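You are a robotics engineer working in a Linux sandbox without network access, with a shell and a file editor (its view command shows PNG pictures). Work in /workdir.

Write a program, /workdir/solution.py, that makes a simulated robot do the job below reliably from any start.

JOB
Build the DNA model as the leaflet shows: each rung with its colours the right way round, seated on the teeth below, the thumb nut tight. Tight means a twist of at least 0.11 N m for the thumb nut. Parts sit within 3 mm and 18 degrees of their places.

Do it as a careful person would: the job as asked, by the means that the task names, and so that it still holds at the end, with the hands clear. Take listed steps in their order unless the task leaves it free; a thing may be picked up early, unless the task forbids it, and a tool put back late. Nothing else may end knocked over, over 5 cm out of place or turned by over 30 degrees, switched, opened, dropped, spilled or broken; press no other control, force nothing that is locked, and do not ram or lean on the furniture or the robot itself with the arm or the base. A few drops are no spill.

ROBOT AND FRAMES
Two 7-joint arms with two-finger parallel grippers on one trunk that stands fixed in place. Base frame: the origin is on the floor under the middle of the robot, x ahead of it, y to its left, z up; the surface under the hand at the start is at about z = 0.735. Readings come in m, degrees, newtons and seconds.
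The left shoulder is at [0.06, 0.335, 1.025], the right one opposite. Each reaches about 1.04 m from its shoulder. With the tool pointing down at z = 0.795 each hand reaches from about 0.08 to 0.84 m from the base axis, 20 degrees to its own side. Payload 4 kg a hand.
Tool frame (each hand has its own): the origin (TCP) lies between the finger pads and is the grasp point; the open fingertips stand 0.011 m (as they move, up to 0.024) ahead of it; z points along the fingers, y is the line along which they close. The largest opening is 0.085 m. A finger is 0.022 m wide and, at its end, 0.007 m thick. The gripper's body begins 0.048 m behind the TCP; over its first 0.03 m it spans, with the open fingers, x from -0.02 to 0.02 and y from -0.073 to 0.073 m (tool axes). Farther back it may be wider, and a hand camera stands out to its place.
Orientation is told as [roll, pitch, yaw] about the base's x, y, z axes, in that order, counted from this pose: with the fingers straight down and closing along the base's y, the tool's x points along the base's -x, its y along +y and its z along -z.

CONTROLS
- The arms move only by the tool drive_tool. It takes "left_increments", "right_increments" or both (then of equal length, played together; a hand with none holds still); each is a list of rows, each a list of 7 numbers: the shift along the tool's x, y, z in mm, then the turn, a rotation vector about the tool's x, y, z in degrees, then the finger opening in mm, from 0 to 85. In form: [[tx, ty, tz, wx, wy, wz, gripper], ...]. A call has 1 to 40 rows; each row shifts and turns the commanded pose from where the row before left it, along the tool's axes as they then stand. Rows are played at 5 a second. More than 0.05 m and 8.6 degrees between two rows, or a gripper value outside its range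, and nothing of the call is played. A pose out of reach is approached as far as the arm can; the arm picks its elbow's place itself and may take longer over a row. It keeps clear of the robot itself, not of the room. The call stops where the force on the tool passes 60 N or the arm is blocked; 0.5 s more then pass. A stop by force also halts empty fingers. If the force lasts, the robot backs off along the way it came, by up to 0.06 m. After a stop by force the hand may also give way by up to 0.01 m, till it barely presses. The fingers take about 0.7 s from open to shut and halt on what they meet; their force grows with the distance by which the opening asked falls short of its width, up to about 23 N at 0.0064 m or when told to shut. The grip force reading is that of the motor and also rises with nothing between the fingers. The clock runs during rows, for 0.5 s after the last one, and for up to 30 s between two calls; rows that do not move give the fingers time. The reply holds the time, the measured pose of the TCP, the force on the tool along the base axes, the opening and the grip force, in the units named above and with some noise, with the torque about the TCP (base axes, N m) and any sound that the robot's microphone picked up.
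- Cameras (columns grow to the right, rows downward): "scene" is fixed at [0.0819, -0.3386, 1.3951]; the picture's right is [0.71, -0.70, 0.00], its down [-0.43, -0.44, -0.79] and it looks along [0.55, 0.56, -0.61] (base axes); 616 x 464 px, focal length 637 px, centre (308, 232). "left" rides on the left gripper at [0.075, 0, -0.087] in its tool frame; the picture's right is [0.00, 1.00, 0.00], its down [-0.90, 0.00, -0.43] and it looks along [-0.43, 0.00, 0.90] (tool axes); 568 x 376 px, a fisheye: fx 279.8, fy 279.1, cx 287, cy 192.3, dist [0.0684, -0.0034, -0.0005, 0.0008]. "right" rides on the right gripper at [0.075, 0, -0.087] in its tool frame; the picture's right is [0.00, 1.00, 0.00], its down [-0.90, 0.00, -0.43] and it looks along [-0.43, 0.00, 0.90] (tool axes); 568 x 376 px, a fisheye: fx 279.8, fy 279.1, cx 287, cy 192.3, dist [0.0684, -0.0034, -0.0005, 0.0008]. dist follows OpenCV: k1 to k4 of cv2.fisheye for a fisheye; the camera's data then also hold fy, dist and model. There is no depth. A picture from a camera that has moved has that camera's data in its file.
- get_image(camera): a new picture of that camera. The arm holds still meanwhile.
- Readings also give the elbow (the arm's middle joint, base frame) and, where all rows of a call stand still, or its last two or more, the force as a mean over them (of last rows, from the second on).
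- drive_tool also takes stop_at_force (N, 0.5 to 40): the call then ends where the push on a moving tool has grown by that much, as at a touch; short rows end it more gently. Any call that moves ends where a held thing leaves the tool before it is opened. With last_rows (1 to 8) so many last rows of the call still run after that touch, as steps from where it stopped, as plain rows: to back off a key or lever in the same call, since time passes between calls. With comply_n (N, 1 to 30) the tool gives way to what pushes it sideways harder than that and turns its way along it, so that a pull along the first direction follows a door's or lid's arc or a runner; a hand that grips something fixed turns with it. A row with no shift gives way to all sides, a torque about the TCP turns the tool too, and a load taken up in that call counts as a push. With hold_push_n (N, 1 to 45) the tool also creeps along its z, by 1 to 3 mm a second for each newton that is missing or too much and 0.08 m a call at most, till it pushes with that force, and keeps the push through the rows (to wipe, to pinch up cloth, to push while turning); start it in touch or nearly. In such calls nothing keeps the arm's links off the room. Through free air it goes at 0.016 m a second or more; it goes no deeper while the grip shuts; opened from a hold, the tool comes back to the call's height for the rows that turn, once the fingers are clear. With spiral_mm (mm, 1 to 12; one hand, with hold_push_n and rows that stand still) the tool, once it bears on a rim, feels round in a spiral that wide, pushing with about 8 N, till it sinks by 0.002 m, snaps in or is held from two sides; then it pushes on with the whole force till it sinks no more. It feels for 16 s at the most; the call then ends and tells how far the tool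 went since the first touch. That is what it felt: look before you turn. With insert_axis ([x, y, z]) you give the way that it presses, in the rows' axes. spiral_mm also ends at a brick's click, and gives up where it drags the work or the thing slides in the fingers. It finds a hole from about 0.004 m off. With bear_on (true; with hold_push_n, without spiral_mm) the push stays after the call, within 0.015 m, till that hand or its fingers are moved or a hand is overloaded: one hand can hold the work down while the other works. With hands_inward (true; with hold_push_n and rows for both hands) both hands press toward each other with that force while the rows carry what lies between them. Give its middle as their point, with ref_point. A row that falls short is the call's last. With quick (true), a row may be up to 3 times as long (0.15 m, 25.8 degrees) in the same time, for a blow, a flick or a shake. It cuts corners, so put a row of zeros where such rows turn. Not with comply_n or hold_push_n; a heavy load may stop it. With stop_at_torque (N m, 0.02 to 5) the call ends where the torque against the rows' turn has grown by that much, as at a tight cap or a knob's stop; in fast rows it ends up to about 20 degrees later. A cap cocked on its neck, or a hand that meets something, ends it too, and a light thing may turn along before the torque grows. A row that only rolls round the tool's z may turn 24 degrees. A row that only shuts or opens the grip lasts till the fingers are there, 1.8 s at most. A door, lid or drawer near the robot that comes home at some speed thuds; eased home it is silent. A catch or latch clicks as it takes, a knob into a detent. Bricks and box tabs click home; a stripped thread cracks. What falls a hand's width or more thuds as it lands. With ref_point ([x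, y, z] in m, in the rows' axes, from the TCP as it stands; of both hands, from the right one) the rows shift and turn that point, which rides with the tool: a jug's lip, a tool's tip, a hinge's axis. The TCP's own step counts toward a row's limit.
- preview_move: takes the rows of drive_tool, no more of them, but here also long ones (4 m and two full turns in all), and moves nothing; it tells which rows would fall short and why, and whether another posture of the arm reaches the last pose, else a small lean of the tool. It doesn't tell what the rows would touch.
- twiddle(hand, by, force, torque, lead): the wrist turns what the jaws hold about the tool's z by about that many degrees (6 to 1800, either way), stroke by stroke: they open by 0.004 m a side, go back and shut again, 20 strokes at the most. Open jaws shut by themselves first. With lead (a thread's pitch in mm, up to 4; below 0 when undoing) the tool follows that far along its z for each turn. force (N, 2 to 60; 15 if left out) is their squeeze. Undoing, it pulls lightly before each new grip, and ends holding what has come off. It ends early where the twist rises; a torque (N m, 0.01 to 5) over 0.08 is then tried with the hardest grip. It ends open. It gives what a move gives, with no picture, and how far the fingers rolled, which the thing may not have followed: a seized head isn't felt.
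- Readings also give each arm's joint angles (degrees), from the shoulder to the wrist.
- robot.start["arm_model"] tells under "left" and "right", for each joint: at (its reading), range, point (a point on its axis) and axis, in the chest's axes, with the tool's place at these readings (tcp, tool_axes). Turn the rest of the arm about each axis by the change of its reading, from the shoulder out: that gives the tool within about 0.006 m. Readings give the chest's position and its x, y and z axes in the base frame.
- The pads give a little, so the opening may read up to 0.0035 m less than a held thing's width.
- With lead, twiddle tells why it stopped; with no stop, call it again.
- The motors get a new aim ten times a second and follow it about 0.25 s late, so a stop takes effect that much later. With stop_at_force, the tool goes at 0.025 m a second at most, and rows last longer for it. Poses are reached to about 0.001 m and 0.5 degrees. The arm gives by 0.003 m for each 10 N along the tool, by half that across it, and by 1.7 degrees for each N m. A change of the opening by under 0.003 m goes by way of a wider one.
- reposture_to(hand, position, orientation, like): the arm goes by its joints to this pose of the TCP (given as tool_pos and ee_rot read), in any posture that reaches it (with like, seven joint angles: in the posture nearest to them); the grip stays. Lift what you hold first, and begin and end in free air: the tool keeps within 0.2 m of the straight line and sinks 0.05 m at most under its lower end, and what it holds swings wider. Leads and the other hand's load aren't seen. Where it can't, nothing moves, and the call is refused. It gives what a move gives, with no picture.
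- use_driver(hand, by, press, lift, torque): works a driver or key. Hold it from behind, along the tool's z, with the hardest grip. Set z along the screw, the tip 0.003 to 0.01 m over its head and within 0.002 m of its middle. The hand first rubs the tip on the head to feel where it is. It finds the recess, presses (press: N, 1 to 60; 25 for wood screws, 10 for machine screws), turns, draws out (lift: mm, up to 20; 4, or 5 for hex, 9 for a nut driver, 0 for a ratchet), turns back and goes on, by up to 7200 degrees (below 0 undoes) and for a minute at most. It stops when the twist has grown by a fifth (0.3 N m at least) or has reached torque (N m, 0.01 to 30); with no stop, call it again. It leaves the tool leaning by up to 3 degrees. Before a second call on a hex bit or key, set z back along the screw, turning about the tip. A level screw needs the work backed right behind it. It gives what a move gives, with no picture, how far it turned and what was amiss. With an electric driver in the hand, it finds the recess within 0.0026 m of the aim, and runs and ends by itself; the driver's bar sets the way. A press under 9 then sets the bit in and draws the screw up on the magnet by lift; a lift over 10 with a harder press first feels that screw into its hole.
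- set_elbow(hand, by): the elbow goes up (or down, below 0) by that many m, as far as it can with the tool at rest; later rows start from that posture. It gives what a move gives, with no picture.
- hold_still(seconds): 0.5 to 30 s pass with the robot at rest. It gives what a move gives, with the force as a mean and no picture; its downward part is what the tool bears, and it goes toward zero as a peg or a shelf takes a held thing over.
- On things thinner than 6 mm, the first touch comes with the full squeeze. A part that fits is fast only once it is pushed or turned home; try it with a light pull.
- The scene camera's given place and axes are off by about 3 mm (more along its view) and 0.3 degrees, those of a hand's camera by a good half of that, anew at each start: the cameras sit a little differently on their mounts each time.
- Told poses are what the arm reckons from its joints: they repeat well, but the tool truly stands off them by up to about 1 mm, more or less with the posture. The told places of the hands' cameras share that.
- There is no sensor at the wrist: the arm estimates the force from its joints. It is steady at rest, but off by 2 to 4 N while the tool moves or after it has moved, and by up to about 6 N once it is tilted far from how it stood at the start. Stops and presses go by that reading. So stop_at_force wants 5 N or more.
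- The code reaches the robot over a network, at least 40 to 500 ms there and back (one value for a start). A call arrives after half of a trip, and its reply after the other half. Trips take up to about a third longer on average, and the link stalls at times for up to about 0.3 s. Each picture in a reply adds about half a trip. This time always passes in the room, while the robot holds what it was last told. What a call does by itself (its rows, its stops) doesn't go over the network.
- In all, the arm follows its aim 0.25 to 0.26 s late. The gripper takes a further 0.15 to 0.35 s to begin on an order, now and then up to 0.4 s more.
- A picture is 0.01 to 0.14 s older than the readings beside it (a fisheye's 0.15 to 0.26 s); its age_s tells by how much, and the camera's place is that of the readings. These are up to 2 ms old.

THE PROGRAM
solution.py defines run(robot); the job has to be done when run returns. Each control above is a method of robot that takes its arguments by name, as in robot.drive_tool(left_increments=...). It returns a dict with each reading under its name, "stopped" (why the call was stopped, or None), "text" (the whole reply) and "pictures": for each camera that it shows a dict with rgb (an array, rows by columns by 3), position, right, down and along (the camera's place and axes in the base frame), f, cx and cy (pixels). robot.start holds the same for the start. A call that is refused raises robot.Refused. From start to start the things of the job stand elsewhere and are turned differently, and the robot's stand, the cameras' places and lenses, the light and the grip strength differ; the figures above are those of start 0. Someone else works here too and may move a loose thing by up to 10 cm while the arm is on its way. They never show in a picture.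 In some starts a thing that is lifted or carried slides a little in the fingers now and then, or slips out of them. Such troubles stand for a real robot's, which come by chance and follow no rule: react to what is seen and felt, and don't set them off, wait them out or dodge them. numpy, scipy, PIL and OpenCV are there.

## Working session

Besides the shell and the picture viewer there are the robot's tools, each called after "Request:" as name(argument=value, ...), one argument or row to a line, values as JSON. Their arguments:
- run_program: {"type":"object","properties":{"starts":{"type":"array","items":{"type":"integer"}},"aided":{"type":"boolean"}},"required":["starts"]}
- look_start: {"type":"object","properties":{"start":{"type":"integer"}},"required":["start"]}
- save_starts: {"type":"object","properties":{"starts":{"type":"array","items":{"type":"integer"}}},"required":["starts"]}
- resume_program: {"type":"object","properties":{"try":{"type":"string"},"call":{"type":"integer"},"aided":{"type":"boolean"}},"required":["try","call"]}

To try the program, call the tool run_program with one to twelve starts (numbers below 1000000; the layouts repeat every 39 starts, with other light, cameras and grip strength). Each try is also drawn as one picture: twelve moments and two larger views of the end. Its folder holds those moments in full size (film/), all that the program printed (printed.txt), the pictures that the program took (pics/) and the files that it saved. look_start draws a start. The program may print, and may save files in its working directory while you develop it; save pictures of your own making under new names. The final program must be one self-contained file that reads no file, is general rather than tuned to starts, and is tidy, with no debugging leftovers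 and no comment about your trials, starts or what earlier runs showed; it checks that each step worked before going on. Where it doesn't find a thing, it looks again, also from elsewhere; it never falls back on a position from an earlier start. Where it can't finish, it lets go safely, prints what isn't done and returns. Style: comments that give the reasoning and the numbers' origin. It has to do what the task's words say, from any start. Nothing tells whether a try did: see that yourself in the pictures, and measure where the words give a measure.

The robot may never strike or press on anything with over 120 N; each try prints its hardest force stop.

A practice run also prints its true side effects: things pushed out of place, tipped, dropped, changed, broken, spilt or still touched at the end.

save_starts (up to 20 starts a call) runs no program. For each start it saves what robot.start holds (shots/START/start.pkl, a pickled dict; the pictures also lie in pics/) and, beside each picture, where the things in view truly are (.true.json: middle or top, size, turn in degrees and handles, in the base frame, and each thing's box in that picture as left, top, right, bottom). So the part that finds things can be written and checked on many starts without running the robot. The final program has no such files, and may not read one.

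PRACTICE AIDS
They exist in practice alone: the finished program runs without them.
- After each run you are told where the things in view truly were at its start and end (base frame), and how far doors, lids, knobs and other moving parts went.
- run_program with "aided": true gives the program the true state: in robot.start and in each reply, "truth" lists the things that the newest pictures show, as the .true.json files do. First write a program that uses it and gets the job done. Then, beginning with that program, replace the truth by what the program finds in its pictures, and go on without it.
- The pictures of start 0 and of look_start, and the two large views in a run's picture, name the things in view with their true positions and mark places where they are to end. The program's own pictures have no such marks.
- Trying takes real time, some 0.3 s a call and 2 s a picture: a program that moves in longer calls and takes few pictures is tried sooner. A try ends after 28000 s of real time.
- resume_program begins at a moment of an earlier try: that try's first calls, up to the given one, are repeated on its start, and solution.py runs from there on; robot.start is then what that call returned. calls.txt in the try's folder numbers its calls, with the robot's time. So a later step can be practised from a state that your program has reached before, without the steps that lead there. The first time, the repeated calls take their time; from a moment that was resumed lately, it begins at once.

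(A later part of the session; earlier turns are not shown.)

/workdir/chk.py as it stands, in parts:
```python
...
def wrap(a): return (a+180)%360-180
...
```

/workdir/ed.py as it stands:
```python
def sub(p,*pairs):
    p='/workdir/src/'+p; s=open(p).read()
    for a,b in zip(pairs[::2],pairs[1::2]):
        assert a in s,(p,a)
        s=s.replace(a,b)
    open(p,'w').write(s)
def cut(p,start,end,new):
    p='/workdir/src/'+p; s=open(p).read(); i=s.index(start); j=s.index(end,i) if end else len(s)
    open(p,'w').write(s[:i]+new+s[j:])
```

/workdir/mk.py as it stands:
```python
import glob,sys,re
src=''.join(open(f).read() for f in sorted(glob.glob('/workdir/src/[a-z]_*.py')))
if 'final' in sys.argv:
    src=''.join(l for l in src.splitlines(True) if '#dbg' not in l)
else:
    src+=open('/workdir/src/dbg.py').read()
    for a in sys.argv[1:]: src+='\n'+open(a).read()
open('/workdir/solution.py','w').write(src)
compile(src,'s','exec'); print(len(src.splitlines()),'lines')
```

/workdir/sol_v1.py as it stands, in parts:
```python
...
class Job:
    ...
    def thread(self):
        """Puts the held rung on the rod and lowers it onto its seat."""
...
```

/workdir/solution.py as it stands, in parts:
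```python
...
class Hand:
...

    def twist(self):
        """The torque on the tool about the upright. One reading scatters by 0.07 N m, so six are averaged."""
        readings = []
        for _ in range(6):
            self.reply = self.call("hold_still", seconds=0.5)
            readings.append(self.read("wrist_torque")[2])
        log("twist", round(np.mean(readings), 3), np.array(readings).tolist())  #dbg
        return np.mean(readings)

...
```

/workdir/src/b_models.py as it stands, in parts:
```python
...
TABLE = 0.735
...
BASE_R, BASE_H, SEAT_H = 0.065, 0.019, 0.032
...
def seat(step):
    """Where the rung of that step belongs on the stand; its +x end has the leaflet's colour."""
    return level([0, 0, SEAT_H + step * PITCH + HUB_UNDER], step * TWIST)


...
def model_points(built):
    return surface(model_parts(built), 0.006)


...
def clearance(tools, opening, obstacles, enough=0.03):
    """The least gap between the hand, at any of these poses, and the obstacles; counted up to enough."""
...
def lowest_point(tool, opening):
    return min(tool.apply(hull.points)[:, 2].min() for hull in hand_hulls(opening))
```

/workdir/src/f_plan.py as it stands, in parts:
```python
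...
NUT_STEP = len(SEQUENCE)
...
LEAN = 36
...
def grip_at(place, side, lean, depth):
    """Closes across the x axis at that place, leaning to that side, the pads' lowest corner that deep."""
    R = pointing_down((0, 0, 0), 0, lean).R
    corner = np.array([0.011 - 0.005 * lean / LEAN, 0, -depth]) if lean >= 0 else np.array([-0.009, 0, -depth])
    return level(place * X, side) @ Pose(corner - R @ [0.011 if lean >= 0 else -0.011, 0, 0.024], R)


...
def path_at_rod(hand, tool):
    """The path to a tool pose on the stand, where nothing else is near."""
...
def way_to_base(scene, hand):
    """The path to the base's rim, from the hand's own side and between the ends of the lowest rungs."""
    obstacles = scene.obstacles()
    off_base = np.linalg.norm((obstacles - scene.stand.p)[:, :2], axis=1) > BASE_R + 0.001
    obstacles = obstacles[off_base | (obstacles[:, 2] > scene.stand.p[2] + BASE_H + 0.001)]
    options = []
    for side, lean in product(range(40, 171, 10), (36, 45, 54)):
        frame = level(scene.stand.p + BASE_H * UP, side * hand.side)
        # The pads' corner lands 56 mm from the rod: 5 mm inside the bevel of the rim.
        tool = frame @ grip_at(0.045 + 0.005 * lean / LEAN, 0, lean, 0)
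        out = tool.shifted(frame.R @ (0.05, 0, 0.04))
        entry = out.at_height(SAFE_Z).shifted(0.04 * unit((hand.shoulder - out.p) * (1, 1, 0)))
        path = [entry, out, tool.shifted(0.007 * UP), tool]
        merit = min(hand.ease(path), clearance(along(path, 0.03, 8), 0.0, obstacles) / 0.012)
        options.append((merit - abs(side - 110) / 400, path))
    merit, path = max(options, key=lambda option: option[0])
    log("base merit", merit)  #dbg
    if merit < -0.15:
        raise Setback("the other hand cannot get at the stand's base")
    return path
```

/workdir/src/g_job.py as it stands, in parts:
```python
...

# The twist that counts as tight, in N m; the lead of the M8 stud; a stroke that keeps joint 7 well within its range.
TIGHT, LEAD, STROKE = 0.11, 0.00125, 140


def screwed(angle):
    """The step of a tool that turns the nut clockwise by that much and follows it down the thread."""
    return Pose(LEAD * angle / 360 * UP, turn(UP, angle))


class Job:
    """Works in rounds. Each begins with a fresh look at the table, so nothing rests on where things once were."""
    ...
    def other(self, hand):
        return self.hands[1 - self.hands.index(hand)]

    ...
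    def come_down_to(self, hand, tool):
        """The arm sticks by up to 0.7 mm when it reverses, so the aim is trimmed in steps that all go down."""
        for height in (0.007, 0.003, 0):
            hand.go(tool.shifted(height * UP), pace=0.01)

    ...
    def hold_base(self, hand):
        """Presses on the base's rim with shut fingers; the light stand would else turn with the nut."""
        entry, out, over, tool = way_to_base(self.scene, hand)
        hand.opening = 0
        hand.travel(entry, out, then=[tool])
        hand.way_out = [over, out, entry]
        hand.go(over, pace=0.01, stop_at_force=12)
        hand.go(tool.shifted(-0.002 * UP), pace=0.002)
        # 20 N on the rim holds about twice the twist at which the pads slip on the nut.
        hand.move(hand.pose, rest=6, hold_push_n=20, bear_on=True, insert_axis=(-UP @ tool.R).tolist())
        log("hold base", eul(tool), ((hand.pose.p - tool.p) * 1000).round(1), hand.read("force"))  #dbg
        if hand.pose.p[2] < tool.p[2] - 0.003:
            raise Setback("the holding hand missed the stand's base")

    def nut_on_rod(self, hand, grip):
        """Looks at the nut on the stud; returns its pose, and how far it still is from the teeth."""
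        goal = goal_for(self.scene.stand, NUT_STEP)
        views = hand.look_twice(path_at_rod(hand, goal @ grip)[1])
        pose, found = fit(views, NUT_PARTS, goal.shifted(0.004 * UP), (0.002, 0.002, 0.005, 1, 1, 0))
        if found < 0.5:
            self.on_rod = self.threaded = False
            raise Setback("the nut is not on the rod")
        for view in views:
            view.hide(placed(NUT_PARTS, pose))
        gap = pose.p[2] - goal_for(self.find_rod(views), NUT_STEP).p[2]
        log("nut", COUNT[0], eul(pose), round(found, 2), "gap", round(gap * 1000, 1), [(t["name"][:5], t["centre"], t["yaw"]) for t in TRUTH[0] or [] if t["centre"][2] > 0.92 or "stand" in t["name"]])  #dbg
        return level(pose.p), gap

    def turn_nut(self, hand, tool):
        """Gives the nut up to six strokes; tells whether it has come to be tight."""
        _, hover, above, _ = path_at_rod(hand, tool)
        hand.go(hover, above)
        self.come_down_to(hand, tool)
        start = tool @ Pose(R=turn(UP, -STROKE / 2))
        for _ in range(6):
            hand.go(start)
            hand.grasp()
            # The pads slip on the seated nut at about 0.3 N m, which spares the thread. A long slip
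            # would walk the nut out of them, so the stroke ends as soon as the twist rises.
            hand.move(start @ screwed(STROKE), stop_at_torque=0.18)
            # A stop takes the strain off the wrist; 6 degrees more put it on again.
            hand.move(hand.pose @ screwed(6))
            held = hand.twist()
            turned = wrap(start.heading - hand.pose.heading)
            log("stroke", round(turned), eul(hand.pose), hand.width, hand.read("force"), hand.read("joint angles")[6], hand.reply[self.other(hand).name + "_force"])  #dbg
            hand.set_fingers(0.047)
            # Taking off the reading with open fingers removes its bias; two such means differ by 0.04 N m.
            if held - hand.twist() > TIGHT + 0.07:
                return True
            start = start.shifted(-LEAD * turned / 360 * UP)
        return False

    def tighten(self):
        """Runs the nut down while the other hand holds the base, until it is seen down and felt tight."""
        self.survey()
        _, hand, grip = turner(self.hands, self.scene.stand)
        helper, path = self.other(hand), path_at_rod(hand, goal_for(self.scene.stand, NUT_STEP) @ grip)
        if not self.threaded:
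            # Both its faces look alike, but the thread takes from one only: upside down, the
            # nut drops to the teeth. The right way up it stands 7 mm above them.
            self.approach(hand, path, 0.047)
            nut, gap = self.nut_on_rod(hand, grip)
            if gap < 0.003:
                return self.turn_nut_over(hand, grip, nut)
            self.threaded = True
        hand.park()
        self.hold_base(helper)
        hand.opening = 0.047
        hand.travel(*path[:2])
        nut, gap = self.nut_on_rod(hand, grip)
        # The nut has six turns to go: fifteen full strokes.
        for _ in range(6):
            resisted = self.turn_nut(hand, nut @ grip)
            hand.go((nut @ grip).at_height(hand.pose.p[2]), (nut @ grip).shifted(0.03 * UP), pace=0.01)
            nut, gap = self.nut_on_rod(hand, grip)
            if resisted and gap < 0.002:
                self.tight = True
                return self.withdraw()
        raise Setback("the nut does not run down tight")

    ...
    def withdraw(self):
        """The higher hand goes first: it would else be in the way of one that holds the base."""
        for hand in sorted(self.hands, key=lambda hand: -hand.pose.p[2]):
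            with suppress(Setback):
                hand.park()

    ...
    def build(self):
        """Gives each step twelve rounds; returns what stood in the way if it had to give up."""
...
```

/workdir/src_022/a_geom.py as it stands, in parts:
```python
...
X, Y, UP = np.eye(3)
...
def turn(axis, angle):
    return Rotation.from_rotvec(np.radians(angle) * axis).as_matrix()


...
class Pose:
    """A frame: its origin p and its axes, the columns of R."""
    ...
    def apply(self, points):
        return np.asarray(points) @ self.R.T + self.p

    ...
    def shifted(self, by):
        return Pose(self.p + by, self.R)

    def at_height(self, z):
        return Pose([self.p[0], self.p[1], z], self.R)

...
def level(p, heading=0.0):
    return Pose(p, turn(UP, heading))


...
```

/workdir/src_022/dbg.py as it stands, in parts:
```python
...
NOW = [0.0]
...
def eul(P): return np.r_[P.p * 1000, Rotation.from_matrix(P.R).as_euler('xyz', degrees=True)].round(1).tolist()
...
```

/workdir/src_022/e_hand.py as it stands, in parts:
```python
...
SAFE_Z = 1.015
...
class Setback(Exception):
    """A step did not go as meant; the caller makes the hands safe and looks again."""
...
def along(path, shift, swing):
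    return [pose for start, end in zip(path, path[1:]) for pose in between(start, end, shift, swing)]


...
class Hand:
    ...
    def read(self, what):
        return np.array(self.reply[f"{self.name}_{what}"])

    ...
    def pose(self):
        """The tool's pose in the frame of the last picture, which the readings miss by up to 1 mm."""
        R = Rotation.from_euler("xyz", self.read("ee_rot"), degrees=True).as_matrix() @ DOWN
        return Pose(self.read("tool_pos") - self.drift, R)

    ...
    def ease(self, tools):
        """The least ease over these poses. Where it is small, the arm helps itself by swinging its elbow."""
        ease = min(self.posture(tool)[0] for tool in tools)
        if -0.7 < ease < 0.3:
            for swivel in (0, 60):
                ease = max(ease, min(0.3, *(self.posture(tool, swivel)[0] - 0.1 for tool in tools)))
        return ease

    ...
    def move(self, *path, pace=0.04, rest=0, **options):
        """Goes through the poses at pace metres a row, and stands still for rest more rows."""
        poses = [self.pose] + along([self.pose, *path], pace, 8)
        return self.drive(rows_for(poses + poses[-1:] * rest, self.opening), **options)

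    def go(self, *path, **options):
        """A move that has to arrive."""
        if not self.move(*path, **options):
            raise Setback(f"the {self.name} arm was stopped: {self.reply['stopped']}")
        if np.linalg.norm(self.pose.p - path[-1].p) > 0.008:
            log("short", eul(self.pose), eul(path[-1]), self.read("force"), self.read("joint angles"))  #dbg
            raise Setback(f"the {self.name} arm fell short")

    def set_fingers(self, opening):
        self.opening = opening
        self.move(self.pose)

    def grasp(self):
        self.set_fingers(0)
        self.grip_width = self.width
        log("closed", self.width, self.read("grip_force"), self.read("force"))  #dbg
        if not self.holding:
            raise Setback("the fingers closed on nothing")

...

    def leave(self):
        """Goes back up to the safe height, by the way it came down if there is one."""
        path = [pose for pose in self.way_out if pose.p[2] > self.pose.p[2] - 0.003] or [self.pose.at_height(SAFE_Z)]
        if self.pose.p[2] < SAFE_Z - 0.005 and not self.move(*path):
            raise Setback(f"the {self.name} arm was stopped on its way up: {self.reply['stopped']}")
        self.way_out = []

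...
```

```bash
cd /workdir && cat > t16.py <<'E'
import glob
exec(''.join(open(f).read() for f in sorted(glob.glob('src/[a-f]_*.py'))))
def log(*a): pass
stand=level((0.6,0.1,TABLE),0)
obs=stand.apply(model_points(11))
off=np.linalg.norm((obs-stand.p)[:,:2],axis=1)>BASE_R+0.001
obs=obs[off|(obs[:,2]>stand.p[2]+BASE_H+0.001)]
for r in (0.056,0.05,0.045,0.04,0.035):
  for lean in (36,45,54,63):
    row=[]
    for side in range(0,180,10):
        frame=level(stand.p+BASE_H*UP,side)
        tool=frame@grip_at(r-0.011+0.005*lean/LEAN,0,lean,0)
        out=tool.shifted(frame.R@(0.05,0,0.04))
        row.append(round(1000*clearance(along([out.at_height(SAFE_Z),out,tool.shifted(0.007*UP),tool],0.01,8),0.0,obs)))
    print(r,lean,' '.join('%3d'%x for x in row), 'low %.0f'%(1000*(lowest_point(tool,0.0)-TABLE)))
E
python t16.py; grep -h "base merit\|hold base" runs/02[0-1]*/log.txt runs/01[6-8]*/log.txt | head -40
```

```text
0.056 36  -2  -3   0  -1  -1   2   4   4   5   6   8   9  10  13   9   3  -1  -3 low 20
0.056 45  -2  -3   1   1   1   2   6  10  10  12  14  14  16  16  11   5   0  -3 low 20
0.056 54  -2  -3   2   2   2   3   6  11  15  16  19  19  20  16  12   6   1  -3 low 12
0.056 63  -2  -1   3   3   3   4   7  12  15  17  19  22  22  18  15   8   2  -2 low -10
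0.05 36  -2  -4  -4  -3  -3  -2   0   0   0   2   4   4   5   8   7   1  -3  -3 low 20
0.05 45  -2  -3  -3  -3  -3  -1   3   5   6   7  10  10  11  14   9   3  -2  -3 low 20
0.05 54  -2  -3  -1  -1  -1   1   4   9  11  13  15  16  17  15  10   4  -1  -3 low 12
0.05 63  -2  -3   0   0   0   2   6  11  13  14  17  20  19  15  11   6  -1  -3 low -10
0.045 36  -2  -4  -4  -3  -3  -3  -4  -4  -3  -2  -1   0   1   4   6   0  -4  -4 low 20
0.045 45  -2  -4  -4  -3  -3  -3   0   2   2   4   6   7   8  10   7   0  -4  -4 low 20
0.045 54  -2  -3  -3  -3  -3  -1   2   7   8   9  11  13  14  12   9   2  -3  -3 low 12
0.045 63  -2  -3  -2  -2  -2   0   4   9  10  12  14  17  16  14  10   4  -2  -3 low -10
0.04 36  -3  -4  -4  -3  -3  -4  -6  -4  -6  -4  -3  -4  -2   1   3  -1  -4  -3 low 20
0.04 45  -2  -4  -4  -3  -3  -3  -2  -1  -1   0   3   3   4   7   5   0  -4  -4 low 20
0.04 54  -2  -4  -4  -3  -3  -3  -1   4   4   5   8  10  11   9   5   0  -4  -4 low 12
0.04 63  -2  -3  -4  -3  -3  -1   1   6   7  11  12  15  13  10   7   2  -4  -4 low -10
0.035 36  -3  -4  -4  -3  -3  -7  -7  -7  -6  -6  -6  -7  -7  -2   1  -3  -4  -3 low 20
0.035 45  -3  -4  -4  -3  -3  -4  -5  -4  -5  -2  -1  -1   1   3   2  -2  -4  -3 low 20
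0.035 54  -3  -4  -4  -3  -3  -3  -2   1   1   2   6   7   8   6   4   0  -4  -4 low 12
0.035 63  -3  -4  -4  -3  -3  -3  -1   4   5   7   9  12  10   7   5   0  -4  -4 low -10
1950.2 base merit 0.8169
1970.7 hold base [564.3, 134.1, 778.7, 180.0, 45.0, -70.0] [ 0.8 -0.2 -0.3] [-3.6 -3.3  6.8]
2095.3 base merit 0.474
2111.0 hold base [442.1, 125.5, 779.9, 180.0, 36.0, -160.0] [-0.1  0.3  0.5] [-0.7 -4.8  9.7]
2198.2 base merit 0.98
2215.1 hold base [526.6, 129.1, 778.7, 180.0, 45.0, -150.0] [-0.2  0.4  0.8] [-1.3 -2.9  8.1]
2508.3 base merit 0.949
2524.6 hold base [527.1, 129.5, 778.7, 180.0, 45.0, -150.0] [0.  0.4 0.8] [ 0.1 -0.8  6.5]
2815.3 base merit 0.8986
2831.8 hold base [521.9, 139.8, 778.7, 180.0, 45.0, -160.0] [0.2 0.2 0.9] [-2.4 -5.5  7.9]
3123.4 base merit 0.9125
3138.4 hold base [525.6, 140.9, 779.9, 180.0, 36.0, -160.0] [ 0.3 -0.3  1.2] [-0.8 -4.1  9.7]
3430.5 base merit 0.9126
3445.0 hold base [525.5, 140.9, 779.9, 180.0, 36.0, -160.0] [ 0.8 -0.   1. ] [ 0.3 -4.9  9.9]
3736.8 base merit 0.9115
3752.4 hold base [525.9, 141.2, 779.9, 180.0, 36.0, -160.0] [0.2 0.2 0.8] [-0.8 -3.  10. ]
4042.4 base merit 0.927
4058.9 hold base [525.9, 140.9, 779.9, 180.0, 36.0, -160.0] [-0.   0.1  1. ] [-0.3 -6.2  9.7]
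4349.6 base merit 0.9295
4364.7 hold base [525.7, 141.1, 779.9, 180.0, 36.0, -160.0] [ 0.9 -0.3  1.4] [-1.1 -2.1  8.7]
4659.7 base merit 0.9386
4675.7 hold base [526.1, 141.1, 779.9, 180.0, 36.0, -160.0] [-0.3 -0.2  1.1] [-1.4 -1.3  5.9]
2469.1 base merit 0.9305
2493.0 hold base [649.8, 76.0, 778.7, 180.0, 45.0, -90.0] [ 0.8 -0.2  0.7] [-2.5 -0.1  8.2]
2673.3 base merit 0.8131
2694.0 hold base [627.9, 41.0, 778.7, 180.0, 45.0, -90.0] [ 0.3 -0.6  0.9] [-3.3 -1.2 11.6]
2148.1 base merit 1.2468
2165.0 hold base [576.8, 80.5, 778.7, -180.0, 45.0, -170.0] [0.5 0.2 1.3] [ 0.4 -4.2  8.3]
2618.9 base merit 0.3007
2661.3 hold base [401.2, 77.5, 777.0, 180.0, 54.0, -80.0] [-0.1 -0.3  1.1] [-0.6  0.6 12.4]
3076.3 base merit 0.5397
3099.3 hold base [446.6, 75.9, 779.9, 180.0, 36.0, -70.0] [ 0.5 -0.3  0.6] [-3.9 -2.8 12.9]
3367.0 base merit 0.5523
3389.2 hold base [448.6, 77.8, 779.9, 180.0, 36.0, -70.0] [-0.2  0.2  0.7] [-2.9 -2.4 10.1]
2254.5 base merit 1.1894
2271.4 hold base [563.6, 126.3, 778.7, 180.0, 45.0, -160.0] [0.1 0.2 0.3] [-4.7 -2.2  6.1]
2560.4 base merit 1.1867
2578.5 hold base [564.4, 125.8, 778.7, 180.0, 45.0, -160.0] [0.6 0.4 0.4] [-1.9 -1.4  4.2]
2874.3 base merit 1.1863
2891.5 hold base [564.5, 125.5, 778.7, 180.0, 45.0, -160.0] [0.3 0.5 0.2] [-4.4 -1.6  5.9]
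```

```bash
cd /workdir && cat ed.py && cat > e1.py <<'E'
from ed import *
cut('e_hand.py','    def twist(self):','    def leave(self):','')
sub('f_plan.py','''    """The path to the base's rim, from the hand's own side and between the ends of the lowest rungs."""''',
 '''    """The path to the top of the base, from the hand's own side and between the ends of the lowest rungs."""''',
'''    for side, lean in product(range(40, 171, 10), (36, 45, 54)):
        frame = level(scene.stand.p + BASE_H * UP, side * hand.side)
        # The pads' corner lands 56 mm from the rod: 5 mm inside the bevel of the rim.
        tool = frame @ grip_at(0.045 + 0.005 * lean / LEAN, 0, lean, 0)
''','''    for side, lean, inside in product(range(40, 171, 10), (36, 45, 54), (0.009, 0.015, 0.021)):
        frame = level(scene.stand.p + BASE_H * UP, side * hand.side)
        # The pads' corner lands that far inside the rim. The further in, the less the push can tilt the stand.
        tool = frame @ grip_at(BASE_R - inside - 0.011 + 0.005 * lean / LEAN, 0, lean, 0)
''','''        merit = min(hand.ease(path), clearance(along(path, 0.03, 8), 0.0, obstacles) / 0.012)
        options.append((merit - abs(side - 110) / 400, path))
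''','''        merit = min(0.85, hand.ease(path), clearance(along(path, 0.03, 8), 0.0, obstacles) / 0.012)
        options.append((merit - abs(side - 110) / 400 + (inside - 0.009) / 0.05, path))
''','''log("base merit", merit)''','''log("base merit", merit, "r", np.linalg.norm((path[-1].apply(np.array([0.011, 0, 0.024])) - scene.stand.p)[:2]), "gap", clearance(along(path, 0.03, 8), 0.0, obstacles))''')
sub('g_job.py',"""Presses on the base's rim with shut fingers""","""Presses on the base with shut fingers""",
"""        # 20 N on the rim holds about twice the twist at which the pads slip on the nut.
""","""        # A twist of 0.3 N m on the nut takes about 6 N of friction out here; a push of 20 N gives that.
""","""            self.on_rod = self.threaded = False
            raise Setback("the nut is not on the rod")
""","""            # Once in the thread it cannot have come off; then it is the stand that has moved.
            self.on_rod = self.threaded
            raise Setback("the nut is not to be seen on the rod")
""")
cut('g_job.py','    def turn_nut(self, hand, tool):','    def tighten(self):','''    def turn_nut(self, hand, tool):
        """Gives the nut up to six strokes, as long as it gives way; tells whether it did so at all."""
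        _, hover, above, _ = path_at_rod(hand, tool)
        hand.go(hover, above)
        self.come_down_to(hand, tool)
        start = tool @ Pose(R=turn(UP, -STROKE / 2))
        for stroke in range(6):
            hand.go(start)
            hand.grasp()
            # The pads slip on the seated nut at about 0.3 N m, which spares the thread. A long slip
            # would walk the nut out of them, so the stroke ends once the twist is safely over the mark.
            hand.move(start @ screwed(STROKE), stop_at_torque=TIGHT + TORQUE_DRIFT)
            turned = wrap(start.heading - hand.pose.heading)
            firm = turned < 5 and "torque" in (hand.reply["stopped"] or "")
            # A stop takes the strain off the wrist; 6 degrees more take the pads as far as their slip.
            hand.go(hand.pose @ screwed(6))
            log("stroke", round(turned), firm, eul(hand.pose), hand.width, hand.read("force"), hand.read("wrist_torque")[2], hand.read("joint angles")[6], hand.reply[self.other(hand).name + "_force"])  #dbg
            hand.set_fingers(0.047)
            if firm:
                return stroke > 0
            start = start.shifted(-LEAD * (turned + 6) / 360 * UP)
        return True

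''')
sub('g_job.py','''        # The nut has six turns to go: fifteen full strokes.
        for _ in range(6):
            resisted = self.turn_nut(hand, nut @ grip)
''','''        # The nut has six turns to go: fifteen full strokes. The drift of the torque reading cuts some
        # of them short, but seldom at the very start, so three such stops in a row mean the seat.
        stops = 0
        for _ in range(14):
            stops = 0 if self.turn_nut(hand, nut @ grip) else stops + 1
''','''            if resisted and gap < 0.002:
''','''            if stops >= 3 and gap < 0.002:
''','''# The twist that counts as tight, in N m; the lead of the M8 stud; a stroke that keeps joint 7 well within its range.
TIGHT, LEAD, STROKE = 0.11, 0.00125, 140
''','''# The twist that counts as tight, and the usual drift of the wrist's torque reading, in N m.
TIGHT, TORQUE_DRIFT = 0.11, 0.07
# The lead of the M8 stud, and a stroke that keeps joint 7 well within its range.
LEAD, STROKE = 0.00125, 140
''')
E
PYTHONPATH=. python e1.py && grep -n "def tighten" -A32 src/g_job.py; cat src/xres.py; ls runs | tail -30
```

```text
def sub(p,*pairs):
    p='/workdir/src/'+p; s=open(p).read()
    for a,b in zip(pairs[::2],pairs[1::2]):
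        assert a in s,(p,a)
        s=s.replace(a,b)
    open(p,'w').write(s)
def cut(p,start,end,new):
    p='/workdir/src/'+p; s=open(p).read(); i=s.index(start); j=s.index(end,i) if end else len(s)
    open(p,'w').write(s[:i]+new+s[j:])
484:    def tighten(self):
485-        """Runs the nut down while the other hand holds the base, until it is seen down and felt tight."""
486-        self.survey()
487-        _, hand, grip = turner(self.hands, self.scene.stand)
488-        helper, path = self.other(hand), path_at_rod(hand, goal_for(self.scene.stand, NUT_STEP) @ grip)
489-        if not self.threaded:
490-            # Both its faces look alike, but the thread takes from one only: upside down, the
491-            # nut drops to the teeth. The right way up it stands 7 mm above them.
492-            self.approach(hand, path, 0.047)
493-            nut, gap = self.nut_on_rod(hand, grip)
494-            if gap < 0.003:
495-                return self.turn_nut_over(hand, grip, nut)
496-            self.threaded = True
497-        hand.park()
498-        self.hold_base(helper)
499-        hand.opening = 0.047
500-        hand.travel(*path[:2])
501-        nut, gap = self.nut_on_rod(hand, grip)
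502-        # The nut has six turns to go: fifteen full strokes. The drift of the torque reading cuts some
503-        # of them short, but seldom at the very start, so three such stops in a row mean the seat.
504-        stops = 0
505-        for _ in range(14):
506-            stops = 0 if self.turn_nut(hand, nut @ grip) else stops + 1
507-            hand.go((nut @ grip).at_height(hand.pose.p[2]), (nut @ grip).shifted(0.03 * UP), pace=0.01)
508-            nut, gap = self.nut_on_rod(hand, grip)
509-            if stops >= 3 and gap < 0.002:
510-                self.tight = True
511-                return self.withdraw()
512-        raise Setback("the nut does not run down tight")
513-
514-    # ------------------------------------------------------------ rounds
515-
516-    def takers(self):
def run(robot):
    import pickle
    st = dict(robot.start); st.update(ARM); robot.start = st
    job = Job(robot); job.built = BUILT
    print(job.build())
021_start13
021_start18
021_start2
021_start23
021_start24
021_start25
021_start29
021_start32
022_start252
022_start257
022_start258
022_start259
022_start261
022_start263
022_start264
022_start265
022_start266
022_start268
022_start269
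022_start271
023_start259
024_start259
025_start259
026_start259
027_start0
027_start1
027_start2
027_start25
027_start3
027_start4
```

```bash
cd /workdir && cat > src/xtight.py <<'E'
_model_parts = model_parts
def model_parts(built): return _model_parts(0)
def run(robot):
    job = Job(robot); job.built = NUT_STEP
    advance, n = job.advance, [0]
    class Enough(Exception): pass
    def f_advance():
        n[0] += job.threaded
        if n[0] > 1 or NOW[0] > 900: raise Enough
        advance()
    job.advance = f_advance
    try: log('BUILD', job.build(), job.tight)
    except Enough: log('ENOUGH')
    job.withdraw()
E
python mk.py src/xtight.py
```

```text
1971 lines
```

Request:
run_program(
  starts=[3,4,1,2],
  aided=true,
)

```text
start 3: the program ran to its end; ended at 472 s after 250 calls; force stops 0; side effects: none; picture: runs/028_start3/film.png
truly, at the start (base frame, m): helix stand middle [0.629, 0.106, 0.842], turned 176.0 degrees; green and red rung middle [0.59, 0.382, 0.761], turned -90.0 degrees; blue and yellow rung middle [0.761, 0.414, 0.753], turned 151.0 degrees; green and red rung middle [0.677, -0.083, 0.761], turned -90.0 degrees; blue and yellow rung middle [0.59, 0.258, 0.761], turned -90.0 degrees; blue and yellow rung middle [0.797, 0.252, 0.751], turned -136.0 degrees; green and red rung middle [0.678, -0.207, 0.761], turned -90.0 degrees; blue and yellow rung middle [0.675, 0.382, 0.761], turned -90.0 degrees; green and red rung middle [0.592, -0.084, 0.761], turned -90.0 degrees; green and red rung middle [0.762, -0.083, 0.761], turned -90.0 degrees; blue and yellow rung middle [0.675, 0.258, 0.761], turned -90.0 degrees; green and red rung middle [0.593, -0.208, 0.761], turned -90.0 degrees; thumb nut middle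 [0.763, -0.207, 0.758], turned -90.0 degrees; rung board middle [0.675, 0.32, 0.747], turned -90.0 degrees; rung board middle [0.678, -0.145, 0.747], turned -90.0 degrees; folded blue t-shirt middle [0.676, -0.467, 0.766], turned -89.0 degrees
truly, at the end (base frame, m): helix stand middle [0.637, 0.11, 0.842], turned 167.0 degrees; green and red rung middle [0.59, 0.382, 0.761], turned -90.0 degrees; blue and yellow rung middle [0.761, 0.414, 0.753], turned 151.0 degrees; green and red rung middle [0.677, -0.083, 0.761], turned -90.0 degrees; blue and yellow rung middle [0.59, 0.258, 0.761], turned -90.0 degrees; blue and yellow rung middle [0.797, 0.252, 0.751], turned -136.0 degrees; green and red rung middle [0.678, -0.207, 0.761], turned -90.0 degrees; blue and yellow rung middle [0.675, 0.382, 0.761], turned -90.0 degrees; green and red rung middle [0.592, -0.084, 0.761], turned -90.0 degrees; green and red rung middle [0.762, -0.083, 0.761], turned -90.0 degrees; blue and yellow rung middle [0.675, 0.258, 0.761], turned -90.0 degrees; green and red rung middle [0.593, -0.208, 0.761], turned -90.0 degrees; thumb nut middle [0.637, 0.11, 0.943], turned -68.0 degrees

start 4: the program ran to its end; ended at 623 s after 286 calls; force stops 0; side effects: none; picture: runs/028_start4/film.png
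truly, at the start (base frame, m): helix stand middle [0.486, 0.159, 0.842], turned -170.0 degrees; green and red rung middle [0.49, 0.432, 0.761], turned -90.0 degrees; blue and yellow rung middle [0.68, 0.447, 0.753], turned 148.0 degrees; green and red rung middle [0.589, -0.035, 0.761], turned -89.0 degrees; blue and yellow rung middle [0.49, 0.308, 0.761], turned -90.0 degrees; blue and yellow rung middle [0.66, 0.308, 0.761], turned -90.0 degrees; green and red rung middle [0.592, -0.159, 0.761], turned -89.0 degrees; blue and yellow rung middle [0.575, 0.432, 0.761], turned -90.0 degrees; green and red rung middle [0.461, -0.022, 0.748], turned -143.0 degrees; green and red rung middle [0.674, -0.033, 0.761], turned -89.0 degrees; blue and yellow rung middle [0.575, 0.308, 0.761], turned -90.0 degrees; green and red rung middle [0.505, -0.217, 0.752], turned -66.0 degrees; thumb nut middle [0.677, -0.157, 0.758], turned -89.0 degrees; rung board middle [0.575, 0.37, 0.747], turned -90.0 degrees; rung board middle [0.59, -0.097, 0.747], turned -89.0 degrees; helix leaflet middle [0.902, 0.191, 0.868], turned -88.0 degrees
truly, at the end (base frame, m): helix stand middle [0.488, 0.161, 0.842], turned -170.0 degrees; green and red rung middle [0.49, 0.432, 0.761], turned -90.0 degrees; blue and yellow rung middle [0.68, 0.447, 0.753], turned 148.0 degrees; green and red rung middle [0.589, -0.035, 0.761], turned -89.0 degrees; blue and yellow rung middle [0.49, 0.308, 0.761], turned -90.0 degrees; blue and yellow rung middle [0.66, 0.308, 0.761], turned -90.0 degrees; green and red rung middle [0.592, -0.159, 0.761], turned -89.0 degrees; blue and yellow rung middle [0.575, 0.432, 0.761], turned -90.0 degrees; green and red rung middle [0.461, -0.022, 0.748],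 turned -144.0 degrees; green and red rung middle [0.674, -0.033, 0.761], turned -89.0 degrees; blue and yellow rung middle [0.575, 0.308, 0.761], turned -90.0 degrees; green and red rung middle [0.505, -0.217, 0.752], turned -66.0 degrees; thumb nut middle [0.488, 0.161, 0.943], turned -149.0 degrees; folded blue t-shirt middle [0.575, -0.417, 0.766], turned -89.0 degrees; folded green t-shirt middle [0.578, -0.413, 0.745], turned -91.0 degrees; rung board middle [0.575, 0.37, 0.747], turned -90.0 degrees

start 1: the program ran to its end; ended at 514 s after 257 calls; force stops 0; side effects: none; picture: runs/028_start1/film.png
truly, at the start (base frame, m): helix stand middle [0.65, 0.141, 0.842], turned 176.0 degrees; green and red rung middle [0.441, 0.454, 0.745], turned 78.0 degrees; blue and yellow rung middle [0.667, 0.45, 0.756], turned 18.0 degrees; green and red rung middle [0.575, -0.028, 0.761], turned -90.0 degrees; blue and yellow rung middle [0.49, 0.308, 0.761], turned -90.0 degrees; blue and yellow rung middle [0.66, 0.308, 0.761], turned -90.0 degrees; green and red rung middle [0.575, -0.152, 0.761], turned -90.0 degrees; blue and yellow rung middle [0.518, 0.454, 0.753], turned -81.0 degrees; green and red rung middle [0.412, 0.0, 0.745], turned 117.0 degrees; green and red rung middle [0.66, -0.028, 0.761], turned -90.0 degrees; blue and yellow rung middle [0.575, 0.308, 0.761], turned -90.0 degrees; green and red rung middle [0.467, -0.217, 0.746], turned 135.0 degrees; thumb nut middle [0.647, -0.123, 0.75], turned 12.0 degrees; rung board middle [0.575, -0.09, 0.747], turned -90.0 degrees; folded blue t-shirt middle [0.575, -0.417, 0.766], turned -89.0 degrees; folded green t-shirt middle [0.578, -0.413, 0.745], turned -91.0 degrees
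truly, at the end (base frame, m): helix stand middle [0.656, 0.146, 0.842], turned 170.0 degrees; green and red rung middle [0.441, 0.454, 0.745], turned 78.0 degrees; blue and yellow rung middle [0.667, 0.45, 0.756], turned 18.0 degrees; green and red rung middle [0.575, -0.028, 0.761], turned -90.0 degrees; blue and yellow rung middle [0.49, 0.308, 0.761], turned -90.0 degrees; blue and yellow rung middle [0.66, 0.308, 0.761], turned -90.0 degrees; green and red rung middle [0.575, -0.152, 0.761], turned -90.0 degrees; blue and yellow rung middle [0.518, 0.454, 0.753], turned -81.0 degrees; green and red rung middle [0.412, 0.0, 0.745], turned 117.0 degrees; green and red rung middle [0.66, -0.028, 0.761], turned -90.0 degrees; blue and yellow rung middle [0.575, 0.308, 0.761], turned -90.0 degrees; green and red rung middle [0.467, -0.217, 0.746], turned 135.0 degrees; thumb nut middle [0.656, 0.146, 0.943], turned -83.0 degrees; folded blue t-shirt middle [0.575, -0.417, 0.766], turned -89.0 degrees; folded green t-shirt middle [0.578, -0.413, 0.745], turned -91.0 degrees; rung board middle [0.575, 0.37, 0.747], turned -90.0 degrees

start 2: the program ran to its end; ended at 800 s after 391 calls; force stops 0; side effects: none; picture: runs/028_start2/film.png
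truly, at the start (base frame, m): helix stand middle [0.573, 0.144, 0.842], turned -20.0 degrees; green and red rung middle [0.479, 0.444, 0.761], turned -90.0 degrees; blue and yellow rung middle [0.69, 0.488, 0.747], turned -31.0 degrees; green and red rung middle [0.573, -0.033, 0.761], turned -91.0 degrees; blue and yellow rung middle [0.48, 0.321, 0.761], turned -90.0 degrees; blue and yellow rung middle [0.691, 0.309, 0.748], turned 88.0 degrees; green and red rung middle [0.595, -0.154, 0.753], turned -98.0 degrees; blue and yellow rung middle [0.564, 0.445, 0.761], turned -90.0 degrees; green and red rung middle [0.441, -0.013, 0.748], turned -1.0 degrees; green and red rung middle [0.658, -0.035, 0.761], turned -91.0 degrees; blue and yellow rung middle [0.565, 0.321, 0.761], turned -90.0 degrees; green and red rung middle [0.407, -0.105, 0.746], turned -121.0 degrees; thumb nut middle [0.693, -0.165, 0.747], turned 2.0 degrees; rung board middle [0.571, -0.095, 0.747], turned -91.0 degrees; rung board middle [0.564, 0.383, 0.747], turned -90.0 degrees; folded blue t-shirt middle [0.576, -0.417, 0.766], turned -89.0 degrees
truly, at the end (base frame, m): helix stand middle [0.577, 0.146, 0.842], turned -24.0 degrees; green and red rung middle [0.479, 0.444, 0.761], turned -90.0 degrees; blue and yellow rung middle [0.69, 0.488, 0.747], turned -31.0 degrees; green and red rung middle [0.573, -0.033, 0.761], turned -91.0 degrees; blue and yellow rung middle [0.48, 0.321, 0.761], turned -90.0 degrees; blue and yellow rung middle [0.691, 0.309, 0.748], turned 88.0 degrees; green and red rung middle [0.595, -0.154, 0.753], turned -98.0 degrees; blue and yellow rung middle [0.564, 0.445, 0.761], turned -90.0 degrees; green and red rung middle [0.425, -0.02, 0.748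], turned 40.0 degrees; green and red rung middle [0.658, -0.035, 0.761], turned -91.0 degrees; blue and yellow rung middle [0.565, 0.321, 0.761], turned -90.0 degrees; green and red rung middle [0.407, -0.105, 0.746], turned -121.0 degrees; thumb nut middle [0.577, 0.146, 0.943], turned -112.0 degrees; folded blue t-shirt middle [0.576, -0.417, 0.766], turned -89.0 degrees; folded green t-shirt middle [0.578, -0.413, 0.745], turned -91.0 degrees; rung board middle [0.564, 0.383, 0.747], turned -90.0 degrees
```

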